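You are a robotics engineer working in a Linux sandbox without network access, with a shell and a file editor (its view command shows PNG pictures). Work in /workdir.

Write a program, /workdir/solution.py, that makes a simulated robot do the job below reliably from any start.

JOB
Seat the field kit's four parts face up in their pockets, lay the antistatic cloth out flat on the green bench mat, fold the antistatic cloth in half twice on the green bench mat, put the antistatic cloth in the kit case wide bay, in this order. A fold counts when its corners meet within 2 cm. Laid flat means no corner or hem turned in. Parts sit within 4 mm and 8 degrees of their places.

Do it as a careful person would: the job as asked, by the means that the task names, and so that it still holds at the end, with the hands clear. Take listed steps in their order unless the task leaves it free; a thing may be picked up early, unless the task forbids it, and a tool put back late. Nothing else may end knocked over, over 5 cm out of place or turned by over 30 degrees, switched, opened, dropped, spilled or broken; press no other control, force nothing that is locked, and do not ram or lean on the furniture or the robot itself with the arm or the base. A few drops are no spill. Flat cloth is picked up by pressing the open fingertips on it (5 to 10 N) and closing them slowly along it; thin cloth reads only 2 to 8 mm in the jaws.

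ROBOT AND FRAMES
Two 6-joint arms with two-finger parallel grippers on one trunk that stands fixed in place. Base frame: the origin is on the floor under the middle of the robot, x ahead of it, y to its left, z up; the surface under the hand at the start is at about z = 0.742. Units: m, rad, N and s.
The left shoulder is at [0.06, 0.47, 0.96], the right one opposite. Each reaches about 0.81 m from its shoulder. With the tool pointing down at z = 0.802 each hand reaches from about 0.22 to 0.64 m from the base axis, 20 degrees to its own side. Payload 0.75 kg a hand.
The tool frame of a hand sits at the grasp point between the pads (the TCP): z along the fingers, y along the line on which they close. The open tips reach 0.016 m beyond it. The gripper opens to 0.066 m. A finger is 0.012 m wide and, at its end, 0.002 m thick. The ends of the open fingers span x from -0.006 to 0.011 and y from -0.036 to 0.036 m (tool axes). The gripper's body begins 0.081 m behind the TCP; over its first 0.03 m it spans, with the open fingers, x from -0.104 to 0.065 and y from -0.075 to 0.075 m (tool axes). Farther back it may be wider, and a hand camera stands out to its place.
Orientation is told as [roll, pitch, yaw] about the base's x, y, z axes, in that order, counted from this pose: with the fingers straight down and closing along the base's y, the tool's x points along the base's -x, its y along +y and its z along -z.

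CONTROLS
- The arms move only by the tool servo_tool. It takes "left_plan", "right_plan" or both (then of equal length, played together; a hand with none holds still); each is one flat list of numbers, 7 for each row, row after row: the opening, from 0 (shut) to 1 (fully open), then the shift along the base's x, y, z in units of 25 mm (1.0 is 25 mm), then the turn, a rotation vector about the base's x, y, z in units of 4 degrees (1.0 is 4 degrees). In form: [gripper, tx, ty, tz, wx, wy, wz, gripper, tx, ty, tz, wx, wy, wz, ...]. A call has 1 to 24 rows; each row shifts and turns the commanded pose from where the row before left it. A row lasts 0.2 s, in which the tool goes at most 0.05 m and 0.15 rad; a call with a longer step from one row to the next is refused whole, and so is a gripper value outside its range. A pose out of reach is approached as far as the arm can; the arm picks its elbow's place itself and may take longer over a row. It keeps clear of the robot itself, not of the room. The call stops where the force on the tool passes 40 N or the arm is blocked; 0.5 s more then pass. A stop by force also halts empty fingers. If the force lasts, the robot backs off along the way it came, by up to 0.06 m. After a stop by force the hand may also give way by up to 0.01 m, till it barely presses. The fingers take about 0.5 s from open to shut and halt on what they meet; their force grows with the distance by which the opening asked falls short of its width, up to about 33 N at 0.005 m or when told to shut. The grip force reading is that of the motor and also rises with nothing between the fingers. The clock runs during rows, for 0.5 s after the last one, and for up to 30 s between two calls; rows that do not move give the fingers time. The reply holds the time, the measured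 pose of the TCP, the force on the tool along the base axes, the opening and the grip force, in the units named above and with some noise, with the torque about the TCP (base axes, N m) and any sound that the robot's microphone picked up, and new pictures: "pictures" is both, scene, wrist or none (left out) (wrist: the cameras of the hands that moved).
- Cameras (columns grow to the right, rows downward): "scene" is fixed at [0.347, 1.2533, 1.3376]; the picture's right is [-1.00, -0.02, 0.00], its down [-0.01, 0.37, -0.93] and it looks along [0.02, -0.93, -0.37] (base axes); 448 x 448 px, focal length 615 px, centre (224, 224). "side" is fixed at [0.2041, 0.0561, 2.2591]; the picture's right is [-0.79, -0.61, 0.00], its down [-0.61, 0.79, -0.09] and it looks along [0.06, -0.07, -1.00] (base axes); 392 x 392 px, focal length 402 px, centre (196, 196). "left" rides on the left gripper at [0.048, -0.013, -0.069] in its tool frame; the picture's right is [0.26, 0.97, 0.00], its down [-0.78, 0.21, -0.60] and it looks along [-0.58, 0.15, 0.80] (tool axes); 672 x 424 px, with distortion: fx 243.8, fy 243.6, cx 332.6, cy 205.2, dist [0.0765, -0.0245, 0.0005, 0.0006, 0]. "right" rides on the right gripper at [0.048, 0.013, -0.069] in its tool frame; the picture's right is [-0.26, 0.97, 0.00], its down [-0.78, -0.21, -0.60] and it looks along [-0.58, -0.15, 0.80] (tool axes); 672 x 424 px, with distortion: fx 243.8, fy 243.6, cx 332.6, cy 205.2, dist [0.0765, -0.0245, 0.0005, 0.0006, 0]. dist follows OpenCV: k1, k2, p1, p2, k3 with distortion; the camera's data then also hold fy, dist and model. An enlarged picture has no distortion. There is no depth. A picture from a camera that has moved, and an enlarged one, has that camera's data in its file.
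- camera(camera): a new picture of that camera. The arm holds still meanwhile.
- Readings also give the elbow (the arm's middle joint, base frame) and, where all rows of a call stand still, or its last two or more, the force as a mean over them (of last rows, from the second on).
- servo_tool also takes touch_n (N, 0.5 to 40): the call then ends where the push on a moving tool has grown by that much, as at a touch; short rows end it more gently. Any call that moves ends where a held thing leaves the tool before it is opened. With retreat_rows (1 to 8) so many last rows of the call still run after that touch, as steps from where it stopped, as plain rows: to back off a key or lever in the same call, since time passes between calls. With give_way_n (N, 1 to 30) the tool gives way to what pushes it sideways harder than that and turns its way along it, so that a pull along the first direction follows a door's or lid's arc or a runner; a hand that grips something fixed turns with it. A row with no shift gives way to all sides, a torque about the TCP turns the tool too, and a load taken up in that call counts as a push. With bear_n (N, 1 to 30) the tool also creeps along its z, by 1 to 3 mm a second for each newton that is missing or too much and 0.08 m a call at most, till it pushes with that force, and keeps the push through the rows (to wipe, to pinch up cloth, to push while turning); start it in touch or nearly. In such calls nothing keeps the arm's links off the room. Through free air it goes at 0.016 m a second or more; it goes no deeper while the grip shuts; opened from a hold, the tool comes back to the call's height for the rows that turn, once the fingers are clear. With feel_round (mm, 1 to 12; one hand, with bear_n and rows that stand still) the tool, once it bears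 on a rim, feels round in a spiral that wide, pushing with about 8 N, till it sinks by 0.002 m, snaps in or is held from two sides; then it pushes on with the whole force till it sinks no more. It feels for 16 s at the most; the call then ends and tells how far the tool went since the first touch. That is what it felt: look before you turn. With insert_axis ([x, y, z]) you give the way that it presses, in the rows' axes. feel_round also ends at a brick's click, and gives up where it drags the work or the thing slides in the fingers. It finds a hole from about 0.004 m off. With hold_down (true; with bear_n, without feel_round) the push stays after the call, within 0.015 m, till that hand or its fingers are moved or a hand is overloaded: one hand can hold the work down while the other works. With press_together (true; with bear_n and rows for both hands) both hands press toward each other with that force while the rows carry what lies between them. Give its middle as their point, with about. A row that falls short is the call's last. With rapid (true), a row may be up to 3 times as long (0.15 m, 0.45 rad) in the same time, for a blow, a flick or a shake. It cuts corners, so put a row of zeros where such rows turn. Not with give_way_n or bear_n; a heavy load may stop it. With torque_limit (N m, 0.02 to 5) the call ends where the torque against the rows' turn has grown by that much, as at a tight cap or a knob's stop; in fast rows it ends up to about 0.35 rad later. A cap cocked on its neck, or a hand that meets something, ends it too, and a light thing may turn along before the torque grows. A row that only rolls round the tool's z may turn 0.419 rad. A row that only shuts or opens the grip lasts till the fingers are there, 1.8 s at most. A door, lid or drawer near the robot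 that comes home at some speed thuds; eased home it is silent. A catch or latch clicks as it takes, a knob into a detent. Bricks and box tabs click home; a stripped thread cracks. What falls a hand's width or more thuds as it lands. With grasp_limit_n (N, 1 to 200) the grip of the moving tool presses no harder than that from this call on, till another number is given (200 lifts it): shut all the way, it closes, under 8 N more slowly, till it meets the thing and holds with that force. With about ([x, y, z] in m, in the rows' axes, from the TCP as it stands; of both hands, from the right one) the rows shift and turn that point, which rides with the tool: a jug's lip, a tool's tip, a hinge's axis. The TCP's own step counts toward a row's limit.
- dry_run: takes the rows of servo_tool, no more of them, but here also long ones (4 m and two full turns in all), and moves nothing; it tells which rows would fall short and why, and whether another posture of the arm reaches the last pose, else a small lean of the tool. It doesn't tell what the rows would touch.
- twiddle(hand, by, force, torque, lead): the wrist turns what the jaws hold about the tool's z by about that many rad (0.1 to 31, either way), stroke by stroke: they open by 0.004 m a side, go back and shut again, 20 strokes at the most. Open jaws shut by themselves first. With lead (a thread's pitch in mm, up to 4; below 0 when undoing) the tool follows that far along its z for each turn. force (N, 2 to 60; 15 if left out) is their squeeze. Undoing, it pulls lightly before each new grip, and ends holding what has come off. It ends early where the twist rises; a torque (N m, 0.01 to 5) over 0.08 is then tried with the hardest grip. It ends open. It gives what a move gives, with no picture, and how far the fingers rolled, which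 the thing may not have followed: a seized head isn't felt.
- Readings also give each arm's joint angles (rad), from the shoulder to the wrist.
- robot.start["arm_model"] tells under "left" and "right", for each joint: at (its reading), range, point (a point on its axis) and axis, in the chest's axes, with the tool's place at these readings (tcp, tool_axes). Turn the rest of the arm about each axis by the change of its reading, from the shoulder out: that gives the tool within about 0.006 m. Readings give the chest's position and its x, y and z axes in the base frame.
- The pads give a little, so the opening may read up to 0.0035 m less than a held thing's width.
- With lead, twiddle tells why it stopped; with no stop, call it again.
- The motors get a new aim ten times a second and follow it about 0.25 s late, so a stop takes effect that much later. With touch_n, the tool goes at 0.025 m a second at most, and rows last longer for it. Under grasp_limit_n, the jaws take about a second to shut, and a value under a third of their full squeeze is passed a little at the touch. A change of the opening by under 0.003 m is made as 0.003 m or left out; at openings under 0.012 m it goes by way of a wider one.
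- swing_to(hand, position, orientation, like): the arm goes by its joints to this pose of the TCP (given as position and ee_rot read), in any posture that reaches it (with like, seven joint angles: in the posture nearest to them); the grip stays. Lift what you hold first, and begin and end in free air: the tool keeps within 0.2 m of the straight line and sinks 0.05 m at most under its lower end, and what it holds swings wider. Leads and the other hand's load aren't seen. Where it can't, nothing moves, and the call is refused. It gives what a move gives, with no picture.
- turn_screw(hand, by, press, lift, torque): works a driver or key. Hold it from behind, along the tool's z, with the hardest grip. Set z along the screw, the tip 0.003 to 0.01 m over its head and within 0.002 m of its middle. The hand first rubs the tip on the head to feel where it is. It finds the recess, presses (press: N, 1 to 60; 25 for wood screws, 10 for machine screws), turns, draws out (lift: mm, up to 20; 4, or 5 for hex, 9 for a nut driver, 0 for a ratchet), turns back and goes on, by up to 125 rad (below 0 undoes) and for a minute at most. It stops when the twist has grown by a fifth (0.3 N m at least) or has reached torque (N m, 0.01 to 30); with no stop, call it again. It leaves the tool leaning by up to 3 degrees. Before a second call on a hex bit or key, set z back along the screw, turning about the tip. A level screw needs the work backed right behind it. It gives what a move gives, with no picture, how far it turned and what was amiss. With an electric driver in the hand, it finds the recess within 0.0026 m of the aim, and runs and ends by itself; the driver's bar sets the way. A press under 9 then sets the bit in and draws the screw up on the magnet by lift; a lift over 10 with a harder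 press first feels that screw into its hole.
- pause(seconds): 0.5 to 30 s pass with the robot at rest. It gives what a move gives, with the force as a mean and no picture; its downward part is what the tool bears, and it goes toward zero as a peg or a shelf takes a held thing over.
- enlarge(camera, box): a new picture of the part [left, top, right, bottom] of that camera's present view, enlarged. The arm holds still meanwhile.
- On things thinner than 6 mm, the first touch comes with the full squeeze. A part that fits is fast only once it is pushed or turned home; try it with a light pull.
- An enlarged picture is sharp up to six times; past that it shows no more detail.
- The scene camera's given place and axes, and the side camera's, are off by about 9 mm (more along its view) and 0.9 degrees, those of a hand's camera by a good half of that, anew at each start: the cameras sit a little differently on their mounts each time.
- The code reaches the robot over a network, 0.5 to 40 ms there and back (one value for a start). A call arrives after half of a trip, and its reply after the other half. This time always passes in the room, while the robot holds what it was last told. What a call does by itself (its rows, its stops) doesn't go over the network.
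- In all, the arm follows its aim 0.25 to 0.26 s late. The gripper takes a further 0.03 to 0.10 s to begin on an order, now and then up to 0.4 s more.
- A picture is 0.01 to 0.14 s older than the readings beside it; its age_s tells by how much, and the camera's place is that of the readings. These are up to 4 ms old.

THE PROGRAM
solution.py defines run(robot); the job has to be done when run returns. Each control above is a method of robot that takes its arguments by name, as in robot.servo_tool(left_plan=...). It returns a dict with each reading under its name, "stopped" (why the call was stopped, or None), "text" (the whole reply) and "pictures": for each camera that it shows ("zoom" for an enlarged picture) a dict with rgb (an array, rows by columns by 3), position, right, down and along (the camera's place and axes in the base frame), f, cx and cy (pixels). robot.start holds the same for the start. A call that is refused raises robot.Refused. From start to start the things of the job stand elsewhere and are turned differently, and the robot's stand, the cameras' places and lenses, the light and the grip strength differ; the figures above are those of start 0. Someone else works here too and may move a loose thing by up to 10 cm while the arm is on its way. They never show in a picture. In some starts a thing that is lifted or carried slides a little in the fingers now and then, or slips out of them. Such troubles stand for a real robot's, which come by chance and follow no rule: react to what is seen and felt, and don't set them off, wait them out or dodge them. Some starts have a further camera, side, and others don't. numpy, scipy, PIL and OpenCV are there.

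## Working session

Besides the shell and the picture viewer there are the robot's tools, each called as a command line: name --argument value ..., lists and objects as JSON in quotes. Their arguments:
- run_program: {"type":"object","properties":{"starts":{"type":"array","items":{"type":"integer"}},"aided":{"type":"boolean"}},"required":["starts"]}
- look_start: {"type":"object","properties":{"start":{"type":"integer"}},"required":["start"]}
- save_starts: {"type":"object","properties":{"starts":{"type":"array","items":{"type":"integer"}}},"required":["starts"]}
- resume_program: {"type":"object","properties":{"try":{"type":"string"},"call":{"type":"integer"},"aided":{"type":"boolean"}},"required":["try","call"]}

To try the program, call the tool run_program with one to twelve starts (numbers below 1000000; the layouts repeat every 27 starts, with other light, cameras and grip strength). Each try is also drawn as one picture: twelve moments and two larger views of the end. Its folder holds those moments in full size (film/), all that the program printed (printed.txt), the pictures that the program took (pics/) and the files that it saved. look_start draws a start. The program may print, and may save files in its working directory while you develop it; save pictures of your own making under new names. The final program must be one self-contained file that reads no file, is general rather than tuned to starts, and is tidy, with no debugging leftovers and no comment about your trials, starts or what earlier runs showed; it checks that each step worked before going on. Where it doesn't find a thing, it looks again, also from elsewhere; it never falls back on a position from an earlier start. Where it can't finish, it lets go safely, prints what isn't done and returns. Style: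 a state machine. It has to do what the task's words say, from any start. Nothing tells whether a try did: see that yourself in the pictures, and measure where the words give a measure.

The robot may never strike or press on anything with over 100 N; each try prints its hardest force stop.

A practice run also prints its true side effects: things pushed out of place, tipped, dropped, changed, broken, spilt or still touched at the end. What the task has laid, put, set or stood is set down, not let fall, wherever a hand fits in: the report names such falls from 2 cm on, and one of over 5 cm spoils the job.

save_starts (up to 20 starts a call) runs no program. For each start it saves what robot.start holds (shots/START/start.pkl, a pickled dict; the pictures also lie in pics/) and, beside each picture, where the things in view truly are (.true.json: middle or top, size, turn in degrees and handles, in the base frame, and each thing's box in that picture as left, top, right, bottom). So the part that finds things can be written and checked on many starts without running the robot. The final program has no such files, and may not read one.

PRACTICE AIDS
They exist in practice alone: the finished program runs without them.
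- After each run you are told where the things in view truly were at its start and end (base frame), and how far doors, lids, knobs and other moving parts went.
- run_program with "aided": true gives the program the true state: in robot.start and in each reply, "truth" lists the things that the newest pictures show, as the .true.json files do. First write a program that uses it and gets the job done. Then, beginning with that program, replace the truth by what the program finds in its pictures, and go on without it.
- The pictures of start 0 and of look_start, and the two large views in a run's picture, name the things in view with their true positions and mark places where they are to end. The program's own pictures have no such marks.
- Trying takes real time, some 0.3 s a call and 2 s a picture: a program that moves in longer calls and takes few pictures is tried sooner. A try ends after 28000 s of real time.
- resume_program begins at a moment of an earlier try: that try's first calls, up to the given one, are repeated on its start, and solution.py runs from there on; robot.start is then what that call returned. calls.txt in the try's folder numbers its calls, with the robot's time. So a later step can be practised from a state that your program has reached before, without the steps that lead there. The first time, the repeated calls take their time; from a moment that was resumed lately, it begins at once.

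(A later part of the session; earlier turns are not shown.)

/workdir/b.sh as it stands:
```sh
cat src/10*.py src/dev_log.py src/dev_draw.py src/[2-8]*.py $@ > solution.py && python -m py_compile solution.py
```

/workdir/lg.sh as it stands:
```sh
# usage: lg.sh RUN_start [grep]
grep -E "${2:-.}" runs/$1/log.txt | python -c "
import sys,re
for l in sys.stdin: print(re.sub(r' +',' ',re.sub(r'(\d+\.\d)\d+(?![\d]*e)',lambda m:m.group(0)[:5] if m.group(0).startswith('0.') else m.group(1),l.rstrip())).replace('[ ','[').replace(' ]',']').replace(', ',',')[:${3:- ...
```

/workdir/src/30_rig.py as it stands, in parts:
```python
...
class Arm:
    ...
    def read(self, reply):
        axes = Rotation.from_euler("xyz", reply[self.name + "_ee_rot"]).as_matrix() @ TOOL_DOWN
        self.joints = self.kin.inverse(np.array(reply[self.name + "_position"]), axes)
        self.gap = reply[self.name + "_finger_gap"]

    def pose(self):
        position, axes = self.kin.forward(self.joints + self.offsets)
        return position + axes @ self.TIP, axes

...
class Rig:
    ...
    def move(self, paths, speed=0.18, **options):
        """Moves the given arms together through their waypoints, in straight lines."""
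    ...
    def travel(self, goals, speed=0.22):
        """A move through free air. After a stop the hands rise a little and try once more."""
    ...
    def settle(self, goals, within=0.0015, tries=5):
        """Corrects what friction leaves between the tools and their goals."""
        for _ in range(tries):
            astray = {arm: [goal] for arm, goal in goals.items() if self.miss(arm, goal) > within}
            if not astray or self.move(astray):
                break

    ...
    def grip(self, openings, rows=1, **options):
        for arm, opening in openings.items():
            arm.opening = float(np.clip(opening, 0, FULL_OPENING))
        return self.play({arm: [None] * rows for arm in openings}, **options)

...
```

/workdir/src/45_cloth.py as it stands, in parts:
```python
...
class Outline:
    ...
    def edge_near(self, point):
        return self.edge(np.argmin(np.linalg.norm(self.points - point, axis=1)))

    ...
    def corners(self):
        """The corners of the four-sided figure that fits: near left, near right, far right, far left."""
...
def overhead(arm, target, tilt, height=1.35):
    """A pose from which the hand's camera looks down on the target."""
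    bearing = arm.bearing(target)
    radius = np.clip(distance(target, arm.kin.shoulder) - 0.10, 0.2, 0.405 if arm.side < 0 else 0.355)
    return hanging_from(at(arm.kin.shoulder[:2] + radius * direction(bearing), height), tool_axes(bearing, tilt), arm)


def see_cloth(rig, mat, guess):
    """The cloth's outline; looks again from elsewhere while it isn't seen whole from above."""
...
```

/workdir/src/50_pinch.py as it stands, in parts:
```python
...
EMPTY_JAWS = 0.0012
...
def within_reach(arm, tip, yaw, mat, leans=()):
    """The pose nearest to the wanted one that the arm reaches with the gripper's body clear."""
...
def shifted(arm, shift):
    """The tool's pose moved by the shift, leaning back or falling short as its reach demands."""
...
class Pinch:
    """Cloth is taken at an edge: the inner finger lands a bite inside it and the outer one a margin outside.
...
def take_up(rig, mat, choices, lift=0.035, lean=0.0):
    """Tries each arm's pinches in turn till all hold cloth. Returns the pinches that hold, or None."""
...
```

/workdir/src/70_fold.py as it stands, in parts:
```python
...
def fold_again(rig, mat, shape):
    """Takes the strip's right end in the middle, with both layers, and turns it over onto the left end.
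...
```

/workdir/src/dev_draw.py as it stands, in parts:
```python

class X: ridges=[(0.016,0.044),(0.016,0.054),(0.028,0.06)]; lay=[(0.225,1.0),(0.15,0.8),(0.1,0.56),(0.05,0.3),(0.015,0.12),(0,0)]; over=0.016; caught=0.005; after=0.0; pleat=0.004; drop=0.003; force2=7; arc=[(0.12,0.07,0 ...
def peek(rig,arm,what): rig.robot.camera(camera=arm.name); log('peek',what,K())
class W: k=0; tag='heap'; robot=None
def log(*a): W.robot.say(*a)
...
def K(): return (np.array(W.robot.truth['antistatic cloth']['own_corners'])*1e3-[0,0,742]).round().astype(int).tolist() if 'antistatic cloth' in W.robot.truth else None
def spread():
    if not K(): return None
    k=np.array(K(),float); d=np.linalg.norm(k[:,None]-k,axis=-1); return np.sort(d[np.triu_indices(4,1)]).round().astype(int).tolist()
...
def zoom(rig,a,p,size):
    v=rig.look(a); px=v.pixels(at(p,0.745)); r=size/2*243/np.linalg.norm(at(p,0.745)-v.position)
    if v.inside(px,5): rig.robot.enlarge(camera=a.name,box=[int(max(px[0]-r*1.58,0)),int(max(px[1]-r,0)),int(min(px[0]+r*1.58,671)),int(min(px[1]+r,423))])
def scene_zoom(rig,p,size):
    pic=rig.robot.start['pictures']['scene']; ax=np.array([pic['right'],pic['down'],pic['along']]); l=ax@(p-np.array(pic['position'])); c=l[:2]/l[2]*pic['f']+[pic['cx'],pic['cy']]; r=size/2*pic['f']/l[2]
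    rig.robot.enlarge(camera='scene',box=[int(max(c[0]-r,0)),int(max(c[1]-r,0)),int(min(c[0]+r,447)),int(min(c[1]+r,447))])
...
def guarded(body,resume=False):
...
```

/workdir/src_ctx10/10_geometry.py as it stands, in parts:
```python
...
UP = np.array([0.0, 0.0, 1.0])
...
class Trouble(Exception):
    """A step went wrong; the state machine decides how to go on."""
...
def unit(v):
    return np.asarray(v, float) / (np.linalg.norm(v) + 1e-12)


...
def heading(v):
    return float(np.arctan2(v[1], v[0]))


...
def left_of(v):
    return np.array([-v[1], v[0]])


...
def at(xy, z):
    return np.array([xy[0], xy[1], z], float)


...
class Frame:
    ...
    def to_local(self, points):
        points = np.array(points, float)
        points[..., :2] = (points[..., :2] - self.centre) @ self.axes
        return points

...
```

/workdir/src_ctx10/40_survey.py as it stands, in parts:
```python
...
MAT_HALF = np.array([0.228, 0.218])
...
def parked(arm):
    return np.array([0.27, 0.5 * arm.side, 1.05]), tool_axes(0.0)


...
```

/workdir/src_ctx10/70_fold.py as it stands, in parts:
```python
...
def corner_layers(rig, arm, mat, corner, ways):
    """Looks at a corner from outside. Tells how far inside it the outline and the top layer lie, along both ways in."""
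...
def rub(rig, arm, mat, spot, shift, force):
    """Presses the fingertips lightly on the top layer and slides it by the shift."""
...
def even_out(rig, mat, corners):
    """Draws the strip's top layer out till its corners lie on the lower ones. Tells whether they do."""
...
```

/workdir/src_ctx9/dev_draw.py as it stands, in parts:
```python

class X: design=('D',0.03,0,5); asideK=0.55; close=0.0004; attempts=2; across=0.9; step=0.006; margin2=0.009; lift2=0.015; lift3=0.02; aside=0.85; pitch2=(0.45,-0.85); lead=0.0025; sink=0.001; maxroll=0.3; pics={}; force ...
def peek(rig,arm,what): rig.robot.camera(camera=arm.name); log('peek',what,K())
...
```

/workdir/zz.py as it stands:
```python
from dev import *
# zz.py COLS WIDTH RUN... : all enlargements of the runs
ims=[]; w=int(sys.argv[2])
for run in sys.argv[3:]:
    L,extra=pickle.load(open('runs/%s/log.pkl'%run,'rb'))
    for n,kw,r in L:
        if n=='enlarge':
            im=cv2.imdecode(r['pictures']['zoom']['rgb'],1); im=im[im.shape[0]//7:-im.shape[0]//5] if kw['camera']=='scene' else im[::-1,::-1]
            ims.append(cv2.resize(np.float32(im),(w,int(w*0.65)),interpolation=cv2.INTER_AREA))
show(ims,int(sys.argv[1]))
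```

View /workdir/v/a.png

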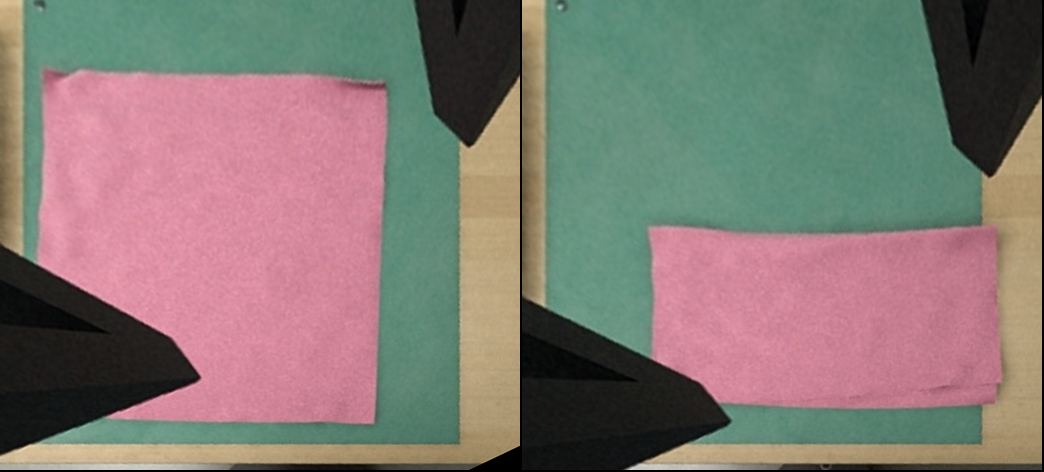

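```bash
cd /workdir; grep -n "def " src_ctx10/70_fold.py src_ctx10/45_cloth.py | cut -c1-110; python - <<'E'
import re
s=open('/workdir/src_ctx10/70_fold.py').read()
for name in ('layer_edges','rub','even_out'):
    m=re.search(r'def %s\(.*?(?=\n\n\ndef |\Z)'%name,s,re.S)
    if m: print(m.group(0),'\n')
E
grep -h -E "rub|even|layers" runs/05[4-9]*/log.txt | cut -c1-170 | head -24; cat src/20_camera.py | sed -n 1,110p
```

```text
src_ctx10/70_fold.py:5:def free_corner(view, mat, guess, outwards):
src_ctx10/70_fold.py:19:def layer_edges(view, mat, start, along, inward):
src_ctx10/70_fold.py:40:def corner_layers(rig, arm, mat, corner, ways):
src_ctx10/70_fold.py:53:def rub(rig, arm, mat, spot, shift, force):
src_ctx10/70_fold.py:73:def even_out(rig, mat, corners):
src_ctx10/70_fold.py:91:def fold_once(rig, mat, shape):
src_ctx10/70_fold.py:111:    def station(forward, height, pitch=0.0, aside=0.0):
src_ctx10/70_fold.py:138:def fold_again(rig, mat, shape):
src_ctx10/70_fold.py:158:    def station(share, height, lean):
src_ctx10/70_fold.py:171:def stow(rig, mat, shape):
src_ctx10/70_fold.py:193:def is_strip(shape):
src_ctx10/70_fold.py:197:def is_packet(shape):
src_ctx10/70_fold.py:201:def lies_in_bay(shape, mat):
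src_ctx10/45_cloth.py:8:def cloth_mask(rgb):
src_ctx10/45_cloth.py:13:def bench_mask(rgb):
src_ctx10/45_cloth.py:18:def chart_cloth(views, mat):
src_ctx10/45_cloth.py:36:    def __init__(self, index, point, inward, angle):
src_ctx10/45_cloth.py:46:    def __init__(self, points):
src_ctx10/45_cloth.py:65:    def point(self, index):
src_ctx10/45_cloth.py:68:    def holds(self, point):
src_ctx10/45_cloth.py:71:    def edge(self, index):
src_ctx10/45_cloth.py:75:    def edge_near(self, point):
src_ctx10/45_cloth.py:78:    def bow(self, first, last):
src_ctx10/45_cloth.py:82:    def straight_from(self, tip, sense):
src_ctx10/45_cloth.py:93:    def corners(self):
src_ctx10/45_cloth.py:107:def overhead(arm, target, tilt, height=1.35):
src_ctx10/45_cloth.py:114:def see_cloth(rig, mat, guess):
def layer_edges(view, mat, start, along, inward):
    """How far inward of a line the cloth's outline and its top layer's edge run.

    Seen aslant from outside, the top layer begins with a sharp rise in brightness. Where an edge arches
    up it seems farther in, so its outermost stretches count.
    """
    depths = np.arange(-0.03, 0.06, 0.0005)
    places = start + np.arange(0, 0.07, 0.001)[:, None, None] * along + depths[:, None] * inward
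    rgb, shown = view.colours(np.dstack([places, np.full(places.shape[:2], mat.level + 0.003)]))
    cloth = shrink(cloth_mask(rgb) & shown, 1)
    bright = np.log(smooth(rgb[..., 0], 1.0) + 5)
    rise = (np.roll(bright, -2, 1) - np.roll(bright, 2, 1)) * (np.cumsum(cloth, 1) > 5) * shrink(shown, 4)
    rise[:, -2:] = 0
    rims, rows = cloth.argmax(1), np.arange(len(cloth))
    usable = cloth.any(1) & shown[rows, np.maximum(rims - 6, 0)] & shown[rows, np.minimum(rims + 40, len(depths) - 1)]
    if usable.sum() < 20:
        raise Trouble("the cloth's edge isn't in view")
    edges = np.where(rise.max(1) > X.band, rise.argmax(1), rims)
    return [np.percentile(depths[found[usable]], 30) for found in (rims, edges)] 

def rub(rig, arm, mat, spot, shift, force):
    """Presses the fingertips lightly on the top layer and slides it by the shift."""
    tip, axes = within_reach(arm, at(spot, mat.level + 0.014), arm.yaw, mat)
    arm.opening = 0.014
    rig.move({arm: [(tip + 0.03 * UP, axes), (tip, axes)]}, 0.12)
    rig.move({arm: [(tip - 0.014 * UP, axes)]}, 0.03)
    rig.grip({arm: arm.opening}, 6, bear_n=force)
    start, led = arm.pose()[0], np.zeros(3)
    for _ in range(12):
        behind = at(shift - (arm.pose()[0] - start)[:2], 0)
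        if behind[:2] @ unit(shift) < 0.0015:
            break
        lead = behind * min(0.8, 0.006 / np.linalg.norm(behind))
        led += lead
        rig.shift({arm: [(arm.opening, lead / 2)] * 2}, bear_n=force)
    slid = (arm.pose()[0] - start) * [1, 1, 0]
    rig.shift({arm: [(arm.opening, 0.7 * (slid - led) + 0.004 * UP)] + [(arm.opening, 0.012 * UP)] * 3})
    log('rub', arm.name, shift * 1e3, slid * 1e3, led * 1e3, (start - tip) * 1e3) 

def even_out(rig, mat, corners):
    """Draws the strip's top layer out till its corners lie on the lower ones. Tells whether they do."""
    along = unit(corners[rig.left] - corners[rig.right])
    good = 0
    for count, arm in enumerate((rig.left, rig.right) * 5):
        ways = np.array([-left_of(along), -arm.side * along])
        rim, top = corner_layers(rig, arm, mat, corners[arm], ways)
        short = np.where(top - rim > 0.003, top - rim, np.minimum(rim + 0.003, 0)) - [0.001, X.shy * (arm is rig.left)]
        short[1] = max(short[1], 0)
        good = good + 1 if abs(short).max() < X.even else 0
        if good == 2:
            return True
        if not good:
            arm.yaw = heading(ways.sum(0))
            rub(rig, arm, mat, corners[arm] + (np.maximum(top, rim) + 0.028) @ ways, -short @ ways, X.rub + 0.3 * count)
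    return False 

13 t216 layers left [-1.  -1.5 13.5 -1.5] [0.2884 0.056 ] [1.     0.0082] [[287, 60, 1], [298, 59, 3], [304, -280, 18], [300, -284, 2]]
24 t229 rub left [-13.4996  -0.1101] [-12.0725   1.2269  -0.    ] [-34.5273  -0.5415   0.    ] [ -0.4184   1.1373 -11.9357]
27 t232 layers right [ 0.  -0.5 10.  -0.5] [ 0.2912 -0.2815] [1.     0.0082] [[287, 60, 1], [287, 59, 3], [303, -281, 20], [300, -284, 3]]
34 t240 rub right [-8.9997 -0.0734] [-8.0366  0.6125 -0.    ] [-12.8581  -2.5735   0.    ] [ 1.0607  0.8161 -6.1281]
37 t242 layers left [-1.  -2.5  4.  -2.5] [0.2884 0.056 ] [1.     0.0082] [[287, 60, 1], [287, 59, 3], [297, -283, 4], [290, -283, 1]]
40 t244 layers right [-0.5 -1.   8.5 -1. ] [ 0.2912 -0.2815] [1.     0.0082] [[287, 60, 1], [287, 59, 3], [297, -283, 4], [290, -283, 1]]
47 t253 rub right [-7.9997 -0.0652] [-7.0073 -0.3536 -0.    ] [-9.3724  0.2774  0.    ] [ 0.8083  0.9562 -4.6323]
50 t254 layers left [-1. -2.  4. -2.] [0.2884 0.056 ] [1.     0.0082] [[287, 60, 1], [287, 59, 3], [297, -283, 4], [290, -283, 1]]
53 t256 layers right [-0.5 -1.   8.5 -1. ] [ 0.2912 -0.2815] [1.     0.0082] [[287, 60, 1], [287, 59, 3], [297, -283, 4], [290, -283, 1]]
60 t265 rub right [-7.9997 -0.0652] [-6.8403 -0.5712 -0.    ] [-8.5509  0.0542  0.    ] [ 1.4565  0.8328 -2.3683]
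63 t266 layers left [-1.   -2.15  3.5  -2.15] [0.2884 0.056 ] [1.     0.0082] [[287, 60, 1], [287, 59, 3], [297, -283, 4], [290, -283, 1]]
66 t269 layers right [-0.5 -1.   8.5 -1. ] [ 0.2912 -0.2815] [1.     0.0082] [[287, 60, 1], [287, 59, 3], [297, -283, 4], [290, -283, 1]]
73 t277 rub right [-7.9997 -0.0652] [-7.6447 -0.5514 -0.    ] [-11.5088  -1.4617   0.    ] [2.6474 2.4587 0.8696]
76 t278 layers left [-1. -2.  4. -2.] [0.2884 0.056 ] [1.     0.0082] [[287, 60, 1], [287, 59, 3], [297, -283, 4], [290, -283, 1]]
79 t280 layers right [-0.5 -1.   8.5 -1. ] [ 0.2912 -0.2815] [1.     0.0082] [[287, 60, 1], [287, 59, 3], [297, -283, 4], [290, -283, 1]]
86 t289 rub right [-7.9997 -0.0652] [-7.0334 -0.0022 -0.    ] [-8.5666  0.331   0.    ] [ 3.2963  2.09   -1.4439]
86 t289 even False [[287, 60, 1], [287, 59, 3], [297, -283, 4], [290, -283, 1]]
199 t423 layers right [-5.5 -4.  -5.5  7. ] [ 0.2701 -0.1071] [ 0.9994 -0.0343] [[259, -81, 16], [303, -49, 3], [265, -101, 1], [267, -110, 1]]
13 t216 layers left [-1.  -1.5 13.5 -1.5] [0.2884 0.0561] [1.     0.0079] [[287, 60, 1], [298, 59, 3], [304, -280, 18], [300, -284, 2]]
23 t228 rub left [-13.4996  -0.1061] [-12.3076   0.607    0.    ] [-34.1552  -0.5916   0.    ] [  2.4201  -1.3965 -13.6287]
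26 t231 layers right [ 0.  -1.5 10.5 -1.5] [ 0.291  -0.2815] [1.     0.0079] [[287, 60, 1], [286, 54, 2], [304, -282, 20], [300, -284, 3]]
34 t241 rub right [-9.4997 -0.0746] [-8.1284  1.8327 -0.    ] [-23.8608  -2.2247   0.    ] [  2.7396   1.307  -12.957 ]
37 t243 layers left [-1.   -1.5   4.35 -0.5 ] [0.2884 0.0561] [1.     0.0079] [[287, 60, 1], [286, 54, 2], [289, -282, 5], [290, -284, 1]]
40 t245 layers right [-1.  -1.   1.5 -1. ] [ 0.291  -0.2815] [1.     0.0079] [[287, 60, 1], [286, 54, 2], [289, -282, 5], [290, -284, 1]]


# ---------------------------------------------------------------- pictures

MAT_TINT = np.array([-0.38, -0.14])


class View:
    """A picture with its lens and the place it was taken from."""

    def __init__(self, picture, position, axes):
        self.rgb = np.asarray(picture["rgb"], np.float32)
        self.position, self.axes = position, axes
        self.focal = np.array([picture["f"], picture.get("fy", picture["f"])])
        self.centre = np.array([picture["cx"], picture["cy"]]) - 0.5
        self.hidden = None
        self.lens = np.array(picture.get("dist", np.zeros(5)), float)

    def _distortion(self, x, y):
        k1, k2, p1, p2, k3 = self.lens
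        r2 = np.minimum(x * x + y * y, 3.0)
        return (1 + r2 * (k1 + r2 * (k2 + r2 * k3)),
                2 * p1 * x * y + p2 * (r2 + 2 * x * x), 2 * p2 * x * y + p1 * (r2 + 2 * y * y))

    def pixels(self, points):
        local = (np.asarray(points, float) - self.position) @ self.axes
        depth = np.maximum(local[..., 2], 1e-3)
        x, y = local[..., 0] / depth, local[..., 1] / depth
        scale, dx, dy = self._distortion(x, y)
        return np.stack([x * scale + dx, y * scale + dy], -1) * self.focal + self.centre

    def rays(self, pixels):
        """Lines of sight in the camera's own axes."""
        seen = (np.asarray(pixels, float) - self.centre) / self.focal
        x, y = seen[..., 0], seen[..., 1]
        for _ in range(10):
            scale, dx, dy = self._distortion(x, y)
            x, y = (seen[..., 0] - dx) / scale, (seen[..., 1] - dy) / scale
        return np.stack([x, y, np.ones_like(x)], -1)

    def on_level(self, pixels, z):
        return meet_level(self.position, self.rays(pixels) @ self.axes.T, z)

    def inside(self, pixels, margin=0):
        rows, columns = self.rgb.shape[:2]
        return np.all((pixels >= margin) & (pixels <= np.array([columns, rows]) - 1 - margin), -1)

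    def colours(self, points):
        """The colours at a grid of points, and which of the points the picture shows at all."""
        pixels = self.pixels(points).astype(np.float32)
        shown = self.inside(pixels, 1) & ((points - self.position) @ self.axes[:, 2] > 0.02)
        if self.hidden is not None:
            shown &= cv2.remap(self.hidden.astype(np.uint8), pixels, None, cv2.INTER_NEAREST) == 0
        return cv2.remap(self.rgb, pixels, None, cv2.INTER_LINEAR), shown


def meet_level(origin, rays, z):
    return origin + rays * ((z - origin[2]) / np.minimum(rays[..., 2], -0.05))[..., None]


def sample(image, pixels):
    return map_coordinates(image, [pixels[..., 1], pixels[..., 0]], order=1, mode="nearest")


def smooth(image, sigma):
    return cv2.GaussianBlur(np.asarray(image, np.float32), (0, 0), sigma)


def disc(radius):
    return cv2.getStructuringElement(cv2.MORPH_ELLIPSE, (2 * radius + 1, 2 * radius + 1))


def grow(mask, radius):
    return cv2.dilate(mask.astype(np.uint8), disc(radius)) > 0


def shrink(mask, radius):
    return cv2.erode(mask.astype(np.uint8), disc(radius)) > 0


def blobs(mask, least_area):
    """The connected patches of a mask, largest first."""
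    _, labels, stats, _ = cv2.connectedComponentsWithStats(mask.astype(np.uint8))
    order = 1 + np.argsort(-stats[1:, cv2.CC_STAT_AREA])
    return [labels == i for i in order if stats[i, cv2.CC_STAT_AREA] >= least_area]


def outline(mask):
    contours, _ = cv2.findContours(mask.astype(np.uint8), cv2.RETR_EXTERNAL, cv2.CHAIN_APPROX_NONE)
    return max(contours, key=len)[:, 0].astype(float)


def outward(mask, points):
    down, right = np.gradient(smooth(mask, 2.0))
    normals = -np.stack([sample(right, points), sample(down, points)], -1)
    return normals / (np.linalg.norm(normals, axis=-1, keepdims=True) + 1e-9)


def sharpen(signal, points, normals, span=4.0):
    """Moves edge points along their normals to where the signal is half way through its step."""
    steps = np.arange(-span, span + 0.1, 0.5)
    values = sample(signal, points[:, None] + normals[:, None] * steps[:, None])
    share = np.clip((values - values[:, -1:]) / (values[:, :1] - values[:, -1:] + 1e-6), 0, 1)
    return points + normals * (steps[0] + (share.sum(1) - 0.5) * 0.5)[:, None]


def tints(rgb):
    """Log red and blue over green, and brightness."""
    rgb = smooth(rgb, 0.7) + 3
    return np.log(rgb[..., 0] / rgb[..., 1]), np.log(rgb[..., 2] / rgb[..., 1]), rgb.max(-1)
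```

```bash
cd /workdir; sed -n 40,51p src_ctx10/70_fold.py; grep -o "band=[^;]*;\|shy=[^;]*;\|even=[^;]*;\| rub=[^;]*;" src_ctx10/dev_draw.py; grep -n "def hanging_from" -A8 src/*.py | cut -d- -f3- ; grep -n "def parked" -A6 src/*.py | cut -d- -f3-; grep -n "def tool_axes" -A5 src/*.py | cut -d- -f3-; sh lg.sh 056_start11 "layers|rub|even" 150 | tail -8;  grep -h -E "even (True|False)" runs/05[5-9]*/log.txt | cut -c1-150
```

```text
def corner_layers(rig, arm, mat, corner, ways):
    """Looks at a corner from outside. Tells how far inside it the outline and the top layer lie, along both ways in."""
    axes = tool_axes(heading(ways.sum(0)), 0.4)
    eye = at(corner + 0.01 * ways.sum(0), mat.level) - 0.2 * axes @ unit([-0.18, 0, 1])
    arm.opening = FULL_OPENING
    rig.travel({arm: (eye + axes @ (arm.TIP - arm.mount[0]), axes)})
    view = rig.look(arm)
    first = layer_edges(view, mat, corner + 0.025 * ways[1], ways[1], ways[0])
    second = layer_edges(view, mat, corner + (max(first[1], 0) + 0.015) * ways[0], ways[0], ways[1])
    log('layers', arm.name, np.array([first, second]).T.ravel() * 1e3, corner, ways[0], K())
    return np.array([first, second]).T

band=0.11;
 rub=4;
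shy=0.004;
even=0.005;
src/40_survey.py:108:def hanging_from(wrist, axes, arm):
    """The pose whose wrist is at the given point."""
    return wrist + axes[:, 2] * (arm.kin.hand + TIP_LENGTH), axes


def survey(rig, nudge=0.0):
    """Views the mat from several postures of each arm and calibrates on it."""
    border = []
    for arm in rig.arms:
src/40_survey.py:104:def parked(arm):
    return np.array([0.27, 0.5 * arm.side, 1.05]), tool_axes(0.0)


def hanging_from(wrist, axes, arm):
    """The pose whose wrist is at the given point."""
    return wrist + axes[:, 2] * (arm.kin.hand + TIP_LENGTH), axes
src/10_geometry.py:66:def tool_axes(yaw, tilt=0.0):
    """Fingers down, facing along yaw, leaning forward by tilt."""
    return about(2, yaw) @ about(1, -tilt) @ TOOL_DOWN


class Frame:
40 t245 even True [[287, 60, 1], [286, 54, 2], [289, -282, 5], [290, -284, 1]]
43 t248 even True [[287, 60, 1], [283, 54, 2], [289, -282, 4], [290, -284, 1]]
331 t388 even False [[292, 62, 1], [294, 57, 1], [297, -283, 1], [294, -276, 1]]
432 t500 even True [[288, 62, 1], [294, 57, 1], [296, -282, 1], [298, -279, 4]]
527 t590 even True [[299, 64, 1], [294, 57, 1], [296, -282, 1], [299, -278, 4]]
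402 t511 even True [[286, -321, 1], [274, -317, 1], [304, 20, 6], [282, 20, 8]]
520 t641 even True [[297, -302, 1], [269, -313, 8], [300, 21, 4], [278, 15, 11]]
252 t315 even True [[339, 56, 8], [337, -288, 1], [322, -287, 1], [335, 45, 8]]
347 t423 even True [[338, 54, 7], [346, -282, 1], [329, -292, 17], [335, 46, 8]]
364 t457 even True [[269, -261, 16], [284, -274, 4], [284, 56, 1], [286, 63, 13]]
517 t617 even True [[270, -253, 1], [286, -266, 6], [284, 54, 1], [288, 67, 8]]
332 t437 even True [[295, 24, 2], [275, 26, 1], [286, -315, 1], [287, -306, 8]]
468 t578 even False [[285, 22, 4], [271, 26, 1], [290, -312, 1], [270, -285, -1]]
338 t405 even False [[286, 68, 1], [285, 62, 10], [292, -281, 7], [280, -274, 9]]
566 t661 even False [[280, 48, 1], [281, 46, 10], [270, -283, 20], [292, -288, 10]]
329 t424 even True [[280, -267, 10], [301, 67, 6], [295, 70, 5], [289, -271, 1]]
417 t519 even True [[277, -247, 1], [301, 66, 5], [295, 70, 5], [306, -237, 1]]
473 t574 even True [[286, 44, 38], [268, 46, 1], [284, -283, 1], [303, -278, 14]]
598 t698 even True [[299, 51, 20], [265, 37, 2], [286, -283, 1], [300, -276, 29]]grep: runs/056_start11/log.txt: No such file or directory
```

```bash
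cd /workdir; cp -r src src_ctx11; python - <<'E'
import re
old=open('src_ctx10/70_fold.py').read()
def fn(name,s=old): return re.search(r'def %s\(.*?(?=\n\n\ndef |\Z)'%name,s,re.S).group(0)
s=open('src/70_fold.py').read()
even='''def even_out(rig, mat, corners):
    """Draws the strip's top layer out till its corners lie on the lower ones. Tells whether they do."""
    along = unit(corners[rig.left] - corners[rig.right])
    good = 0
    for count, arm in enumerate((rig.right, rig.left) * 4):
        ways = np.array([-left_of(along), -arm.side * along])
        rim, top = corner_layers(rig, arm, mat, corners[arm], ways)
        short = top[0] - rim[0] - X.shy
        good = good + 1 if short < X.even else 0
        if good == 2:
            return True
        if not good:
            arm.yaw = heading(ways.sum(0))
            rub(rig, arm, mat, corners[arm] + (np.maximum(top, rim) + 0.028) @ ways, short * np.array([-1, 0.4]) @ ways, X.rub + 0.3 * count)
    return False'''
again='''def fold_again(rig, mat, shape):
    """Takes both layers at the strip's open right corner and swings that half over onto the left one.

    The end juts over the mat's edge, so the outer finger gets below the lower layer.
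    Returns where the lowest layer's corner lies, and the ways into the packet from there.
    """
    left, arm = rig.arms
    near_left, near_right, far_right, far_left = shape.corners()
    inward = unit(near_left - near_right)
    along = -left_of(inward)
    edge = shape.edge_near(near_right + X.inset2 * along)[0]
    log('overhang', -MAT_HALF[1] - mat.to_local(edge)[1], near_right, near_left, K())
    middle = at(edge, mat.level + 0.02)  # dev
    X.pics = dict(pictures='wrist'); X.force = X.force2  # dev
    held = take_up(rig, mat, {arm: [Pinch(edge, inward, X.bite2, X.margin2, X.drop)]}, 0.02)
    X.pics = {}; X.force = 5; scene_zoom(rig, middle, 0.15); log('taken', K())  # dev
    if not held:
        raise Trouble("the strip's end can't be taken up")
    grasp = held[arm]
    inset = (grasp.spot - near_right) @ along
    start, goal = grasp.held, near_left + inset * along

    def station(share, aside, height, lean):
        return within_reach(arm, at(start + share * (goal - start) + aside * along, mat.level + height), arm.yaw, mat, [(inward, lean)])
    rig.travel({left: overhead(left, near_left + 0.06 * along, 0.3, 1.28)})  # dev
    for step in X.arc:
        if rig.move({arm: [station(*step)]}, 0.08) or arm.gap < EMPTY_JAWS:
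            raise Trouble("the strip's end didn't come along")
        scene_zoom(rig, at(near_left + 0.08 * along - 0.15 * inward, mat.level + 0.04), 0.3); log('arc', step, arm.pose()[0], K())  # dev
    rig.settle({arm: station(*X.arc[-1])}, 0.0015, 4)
    log('placed', arm.pose()[0], goal, K())
    rig.grip({arm: 0.02}, 2); log('open', K())
    rig.grip({arm: 0.036}, 2); log('open', K())
    rig.move({arm: [shifted(arm, 0.07 * UP)]}, 0.08)
    return near_left, np.array([along, -inward])'''
s=s.replace(fn('fold_again',s),'\n\n\n'.join([fn('layer_edges'),fn('corner_layers'),fn('rub'),even,again]))
open('src/70_fold.py','w').write(s)
d=open('src/dev_draw.py').read()
d=re.sub(r'arc=\[.*?\];','arc=[(0.08,0.017,0.05,0),(0.25,0.06,0.10,0),(0.5,0.085,0.115,0),(0.75,0.07,0.095,0),(0.92,0.03,0.055,0),(1,0.004,0.028,0),(1,0,0.009,0)]; band=0.11; rub=4; shy=0.003; even=0.003;',d).replace('inset2=0.08','inset2=0.022')
open('src/dev_draw.py','w').write(d)
E
cat > o2m.py <<'E'
def body(rig,mat):
    L,R=rig.arms
    sh=see_cloth(rig,mat,mat.centre+[-0.1,-0.06]); c=sh.corners()
    log('even',even_out(rig,mat,{L:c[0],R:c[1]}),K()); rig.travel({L:parked(L)})
    c,ways=fold_again(rig,mat,sh)
    sh=see_cloth(rig,mat,c+0.08*ways.sum(0)); zoom(rig,R,sh.centre,0.3); W.hist+=[K(),spread()[-1]]; log('FOLD2',K())
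run=guarded(body,True)
E
sh b.sh res.py o2m.py; python chk.py
```

```text
unused: ['PRESS_ON_CLOTH', 'glance', 'peek', 'run', 'withdraw']
X missing set()
```

resume_program --try "064_start11" --call 240 --aided true

```text
start 11: the program ran to its end; ended at 389 s after 100 calls; force stops 0; side effects: none; picture: runs/066_start11/film.png
truly, at the start (base frame, m): strap tester middle [0.33, 0.26, 0.757], turned -84.0 degrees; earthing block middle [0.341, 0.45, 0.759], turned -131.0 degrees; fuse pack middle [0.316, 0.361, 0.757], turned -65.0 degrees; cord reel middle [0.305, 0.181, 0.756], turned 57.0 degrees; antistatic cloth middle [0.458, -0.533, 0.76], its own corners [[0.358, -0.523, 0.741], [0.457, -0.471, 0.741], [0.497, -0.631, 0.741], [0.423, -0.649, 0.764]], 28% lying open; green bench mat top [0.5, -0.09, 0.742], turned -90.0 degrees; kit case wide bay top [0.565, 0.272, 0.744], turned -90.0 degrees; kit case middle [0.528, 0.272, 0.753], turned -180.0 degrees
truly, at the end (base frame, m): strap tester middle [0.33, 0.26, 0.757], turned -84.0 degrees; earthing block middle [0.341, 0.45, 0.759], turned -131.0 degrees; fuse pack middle [0.316, 0.361, 0.757], turned -65.0 degrees; cord reel middle [0.305, 0.181, 0.756], turned 57.0 degrees; antistatic cloth middle [0.401, -0.072, 0.75], its own corners [[0.315, 0.013, 0.747], [0.317, 0.021, 0.743], [0.314, 0.023, 0.759], [0.409, -0.104, 0.766]], 25% lying open; green bench mat top [0.5, -0.09, 0.742], turned -90.0 degrees; kit case wide bay top [0.565, 0.272, 0.744], turned -90.0 degrees
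388.8 [[315, 13, 5], [317, 21, 1], [314, 23, 17], [409, -104, 24]] 159
```

```bash
cd /workdir; sh lg.sh 066_start11 "layers|rub|even|slid|over|taken| P |arc|placed|open" 170; python zz.py 5 250 066_start11
```

```text
13 t306 layers right [1.3 2.5 22. 2.5] [0.311 -0.329] [0.999 -0.023] [[315,8,5],[317,20,1],[312,-323,-1],[332,-329,8]]
23 t318 rub right [-17.4 7.4] [-16.6 9.6 0.] [-33.9 9.7 0.] [2.3 2.2 -12.5]
26 t321 layers left [0.5 -2. 1.5 -1.5] [0.319 0.017] [0.999 -0.023] [[315,8,5],[317,20,1],[311,-323,-1],[314,-318,10]]
29 t323 layers right [1. 5.5 9. 11.] [0.311 -0.329] [0.999 -0.023] [[315,8,5],[317,20,1],[311,-323,-1],[314,-318,10]]
38 t334 rub right [-4.9 2.1] [-4.4 3.7 0.] [-21.3 1.0 0.] [2.5 1.8 -12.7]
41 t335 layers left [0.5 -2. 1. -2.] [0.319 0.017] [0.999 -0.023] [[315,8,5],[317,20,1],[311,-323,-1],[309,-313,10]]
44 t337 layers right [1. 6. 6. 14.] [0.311 -0.329] [0.999 -0.023] [[315,8,5],[317,20,1],[311,-323,-1],[309,-313,10]]
44 t337 even True [[315,8,5],[317,20,1],[311,-323,-1],[309,-313,10]]
45 t340 overhang 0.016 [0.311 -0.329] [0.319 0.017] [[315,8,5],[317,20,1],[311,-323,-1],[309,-313,10]]
66 t362 slid right 0.001 0.015 0.014 across -0.002 7 0.002 0.020 [13,15,15,15]
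68 t364 P right scoop 0.021 tilt 0.10 0.002 OK
69 t364 taken [[315,8,4],[317,20,1],[311,-305,30],[308,-300,18]]
72 t368 arc (0.08,0.017,0.05,0) [0.352 -0.279 0.791] [[315,8,4],[317,20,1],[329,-281,65],[323,-274,56]]
74 t369 arc (0.25,0.06,0.1,0) [0.397 -0.227 0.841] [[315,8,4],[317,20,1],[373,-229,115],[405,-189,3]]
76 t371 arc (0.5,0.085,0.115,0) [0.424 -0.144 0.856] [[315,8,4],[317,20,1],[401,-145,130],[406,-186,4]]
78 t373 arc (0.75,0.07,0.095,0) [0.411 -0.067 0.836] [[315,8,4],[317,20,1],[388,-68,111],[411,-173,21]]
80 t374 arc (0.92,0.03,0.055,0) [0.370 -0.009 0.797] [[315,8,4],[317,20,1],[347,-5,73],[413,-129,28]]
82 t376 arc (1,0.004,0.028,0) [0.346 0.016 0.77] [[316,8,4],[317,20,1],[323,20,46],[409,-103,25]]
84 t377 arc (1,0,0.009,0) [0.343 0.016 0.754] [[315,13,11],[317,20,1],[320,21,30],[408,-101,24]]
85 t377 placed [0.341 0.016 0.750] [0.341 0.016] [[314,13,9],[317,20,1],[317,22,26],[408,-100,24]]
86 t378 open [[315,10,4],[317,20,1],[313,25,12],[409,-103,24]]
87 t380 open [[315,14,6],[317,21,1],[314,21,17],[409,-104,24]]
```

View /workdir/v/a.png

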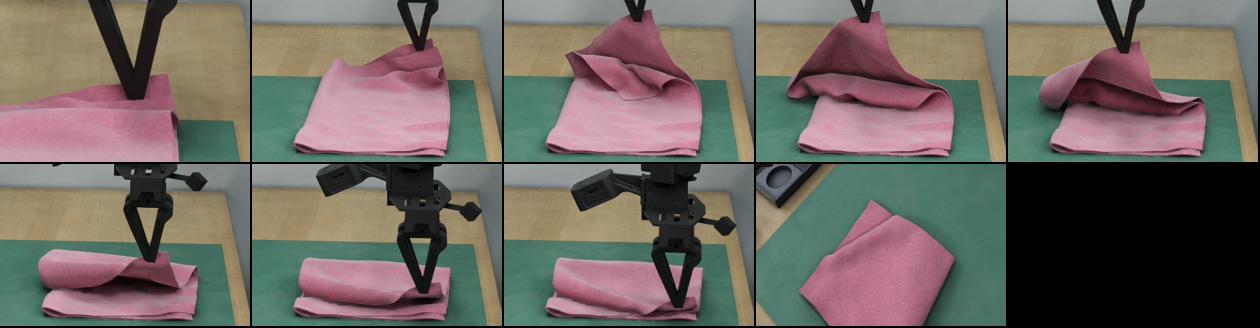

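```bash
cd /workdir; python - <<'E'
import re
s=open('src/70_fold.py').read()
s=s.replace('''        short = top[0] - rim[0] - X.shy
        good = good + 1 if short < X.even else 0
''','''        short = np.maximum(top - rim - X.shy, 0)
        good = good + 1 if short.max() < X.even else 0
''').replace("short * np.array([-1, 0.4]) @ ways","-short @ ways")
s=s.replace("goal = grasp.held, near_left + inset * along","goal = grasp.held, near_left + inset * along - X.out2 * inward")
s=s.replace('''    rig.grip({arm: 0.02}, 2); log('open', K())
    rig.grip({arm: 0.036}, 2); log('open', K())
''','''    rig.grip({arm: 0.02}, 2); log('open', K())
    rig.move({arm: [shifted(arm, at(inward, 0) * 0.024)]}, 0.04); log('swept', K())
    scene_zoom(rig, arm.pose()[0], 0.15)
''')
open('src/70_fold.py','w').write(s)
d=open('src/dev_draw.py').read()
d=d.replace('shy=0.003; even=0.003','shy=0.001; even=0.005').replace('bite2=0.021','bite2=0.024').replace('out2=0.0;','out2=0.018;').replace('(1,0,0.009,0)','(1,0,0.011,0)')
open('src/dev_draw.py','w').write(d)
E
sh b.sh res.py o2m.py
```

```text
(no output)
```

resume_program --try "064_start11" --call 240 --aided true

```text
start 11: the program ran to its end; ended at 392 s after 105 calls; force stops 0; side effects: none; picture: runs/067_start11/film.png
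truly, at the start (base frame, m): strap tester middle [0.33, 0.26, 0.757], turned -84.0 degrees; earthing block middle [0.341, 0.45, 0.759], turned -131.0 degrees; fuse pack middle [0.316, 0.361, 0.757], turned -65.0 degrees; cord reel middle [0.305, 0.181, 0.756], turned 57.0 degrees; antistatic cloth middle [0.458, -0.533, 0.76], its own corners [[0.358, -0.523, 0.741], [0.457, -0.471, 0.741], [0.497, -0.631, 0.741], [0.423, -0.649, 0.764]], 28% lying open; green bench mat top [0.5, -0.09, 0.742], turned -90.0 degrees; kit case wide bay top [0.565, 0.272, 0.744], turned -90.0 degrees; kit case middle [0.528, 0.272, 0.753], turned -180.0 degrees
truly, at the end (base frame, m): strap tester middle [0.33, 0.26, 0.757], turned -84.0 degrees; earthing block middle [0.341, 0.45, 0.759], turned -131.0 degrees; fuse pack middle [0.316, 0.361, 0.757], turned -65.0 degrees; cord reel middle [0.305, 0.181, 0.756], turned 57.0 degrees; antistatic cloth middle [0.39, -0.057, 0.747], its own corners [[0.312, 0.017, 0.744], [0.316, 0.022, 0.743], [0.314, 0.019, 0.759], [0.305, 0.034, 0.743]], 27% lying open; green bench mat top [0.5, -0.09, 0.742], turned -90.0 degrees; kit case wide bay top [0.565, 0.272, 0.744], turned -90.0 degrees
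392.0 [[312, 17, 2], [316, 22, 1], [314, 19, 17], [305, 34, 1]] 24
```

```bash
cd /workdir; sh lg.sh 067_start11 "layers|rub|even|slid|over|taken| P |arc|placed|open|swept" 170; python zz.py 5 250 067_start11
```

```text
13 t306 layers right [1.5 2.5 21.5 2.5] [0.311 -0.329] [0.999 -0.023] [[315,8,5],[317,20,1],[312,-323,-1],[332,-329,8]]
23 t318 rub right [-18.9 0.440] [-18.0 1.7 0.] [-35.4 -0.628 0.] [3.2 3.2 -12.6]
26 t321 layers left [0.5 -2. 2. -1.5] [0.319 0.017] [0.999 -0.023] [[315,8,5],[317,20,1],[310,-323,-1],[314,-325,10]]
29 t323 layers right [1.3 5. 9. 5.] [0.311 -0.329] [0.999 -0.023] [[315,8,5],[317,20,1],[310,-323,-1],[314,-325,10]]
38 t334 rub right [-6.6 0.154] [-7.9 2.1 0.] [-23.6 0.352 0.] [3.8 3.2 -12.5]
41 t335 layers left [0.5 -2. 0.5 -1.5] [0.319 0.017] [0.999 -0.023] [[315,8,4],[317,20,1],[310,-323,-1],[308,-320,11]]
44 t337 layers right [1. 6. 2.5 9.5] [0.311 -0.329] [0.999 -0.023] [[315,8,4],[317,20,1],[310,-323,-1],[308,-320,11]]
44 t337 even True [[315,8,4],[317,20,1],[310,-323,-1],[308,-320,11]]
45 t340 overhang 0.016 [0.311 -0.329] [0.319 0.017] [[315,8,4],[317,20,1],[310,-323,-1],[308,-320,11]]
67 t363 slid right 0.002 0.013 0.016 across 0.001 7 0.002 0.023 [7,10,11,12,13]
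69 t365 P right scoop 0.024 tilt 0.09 0.002 OK
70 t365 taken [[314,11,4],[317,20,1],[312,-301,33],[304,-297,39]]
73 t369 arc (0.08,0.017,0.05,0) [0.351 -0.283 0.790] [[314,11,4],[317,20,1],[329,-283,62],[321,-278,68]]
75 t370 arc (0.25,0.06,0.1,0) [0.397 -0.231 0.841] [[314,11,4],[317,20,1],[374,-230,113],[367,-226,119]]
77 t372 arc (0.5,0.085,0.115,0) [0.424 -0.153 0.856] [[314,11,4],[317,20,1],[402,-152,128],[395,-148,134]]
79 t374 arc (0.75,0.07,0.095,0) [0.411 -0.081 0.836] [[314,11,4],[317,20,1],[389,-80,109],[381,-76,115]]
81 t375 arc (0.92,0.03,0.055,0) [0.373 -0.027 0.797] [[314,11,4],[317,20,1],[351,-26,71],[343,-22,77]]
83 t377 arc (1,0.004,0.028,0) [0.346 -0.002 0.770] [[314,11,4],[317,20,1],[324,0,44],[316,4,50]]
85 t378 arc (1,0,0.011,0) [0.345 -0.001 0.756] [[313,16,2],[316,22,1],[323,1,30],[316,5,36]]
89 t380 placed [0.340 -0.002 0.751] [0.343 -0.001] [[312,17,2],[316,22,1],[319,-1,25],[311,3,31]]
90 t382 open [[312,17,2],[316,22,1],[317,7,31],[309,15,34]]
91 t383 swept [[312,17,2],[316,22,1],[314,19,17],[305,34,1]]
```

View /workdir/v/a.png

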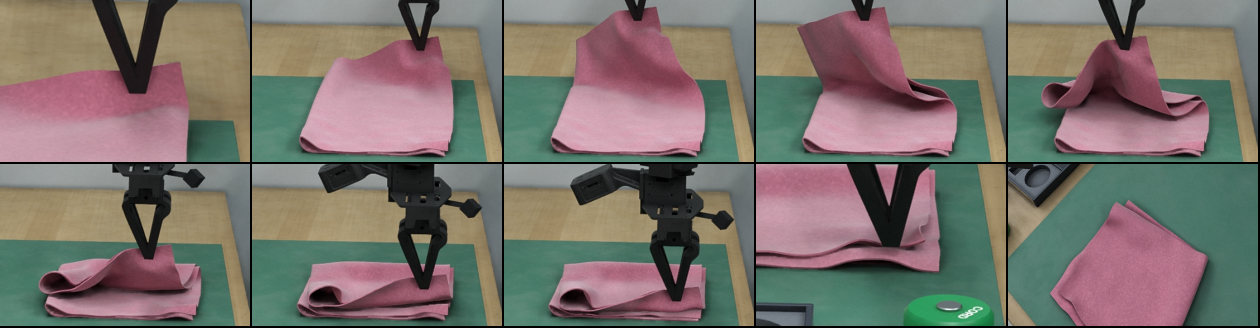

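```bash
cd /workdir; python - <<'E'
import re
s=open('src/70_fold.py').read()
s=s.replace('''    def station(share, aside, height, lean):
        return within_reach(arm, at(start + share * (goal - start) + aside * along, mat.level + height), arm.yaw, mat, [(inward, lean)])''','''    def station(share, aside, height, swing):
        return within_reach(arm, at(start + share * (goal - start) + aside * along, mat.level + height), arm.yaw + swing, mat)''')
s=s.replace("    rig.travel({left: overhead(left, near_left + 0.06 * along, 0.3, 1.28)})  # dev\n","")
open('src/70_fold.py','w').write(s)
d=open('src/dev_draw.py').read()
d=re.sub(r'arc=\[.*?\];','arc=[(0.1,0.023,0.045,-0.35),(0.27,0.073,0.06,-0.95),(0.45,0.113,0.05,-1.3),(0.72,0.103,0.04,-0.87),(0.92,0.058,0.035,-0.43),(0.99,0.013,0.025,-0.09),(1,0,0.011,0)];',d).replace('bite2=0.024','bite2=0.021')
open('src/dev_draw.py','w').write(d)
E
sh b.sh res.py o2m.py
```

```text
(no output)
```

resume_program --try "064_start11" --call 240 --aided true

```text
start 11: the program ran to its end; ended at 385 s after 92 calls; force stops 0; side effects: none; picture: runs/068_start11/film.png
truly, at the start (base frame, m): strap tester middle [0.33, 0.26, 0.757], turned -84.0 degrees; earthing block middle [0.341, 0.45, 0.759], turned -131.0 degrees; fuse pack middle [0.316, 0.361, 0.757], turned -65.0 degrees; cord reel middle [0.305, 0.181, 0.756], turned 57.0 degrees; antistatic cloth middle [0.458, -0.533, 0.76], its own corners [[0.358, -0.523, 0.741], [0.457, -0.471, 0.741], [0.497, -0.631, 0.741], [0.423, -0.649, 0.764]], 28% lying open; green bench mat top [0.5, -0.09, 0.742], turned -90.0 degrees; kit case wide bay top [0.565, 0.272, 0.744], turned -90.0 degrees; kit case middle [0.528, 0.272, 0.753], turned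 -180.0 degrees
truly, at the end (base frame, m): strap tester middle [0.33, 0.26, 0.757], turned -84.0 degrees; earthing block middle [0.341, 0.45, 0.759], turned -131.0 degrees; fuse pack middle [0.316, 0.361, 0.757], turned -65.0 degrees; cord reel middle [0.305, 0.181, 0.756], turned 57.0 degrees; antistatic cloth middle [0.395, -0.063, 0.746], its own corners [[0.314, 0.014, 0.744], [0.317, 0.023, 0.743], [0.324, 0.012, 0.767], [0.321, 0.029, 0.743]], 26% lying open; green bench mat top [0.5, -0.09, 0.742], turned -90.0 degrees; kit case wide bay top [0.565, 0.272, 0.744], turned -90.0 degrees
385.2 [[314, 14, 2], [317, 23, 1], [324, 12, 25], [321, 29, 1]] 30
```

```bash
cd /workdir; sh lg.sh 068_start11 "slid|taken| P |placed|open|swept" 170; python zz.py 5 250 068_start11
```

```text
58 t360 slid right 0.000 0.012 0.014 across -0.000 7 0.002 0.020 [10,12,12,13]
60 t362 P right scoop 0.021 tilt 0.10 0.002 OK
61 t362 taken [[315,8,4],[317,20,1],[315,-307,37],[312,-302,40]]
76 t373 placed [0.344 -0.000 0.754] [0.344 -0.001] [[313,15,2],[317,23,1],[318,-3,28],[317,1,27]]
77 t375 open [[314,14,2],[317,23,1],[321,1,32],[323,12,33]]
78 t376 swept [[314,14,1],[317,23,1],[323,14,23],[321,29,1]]
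```

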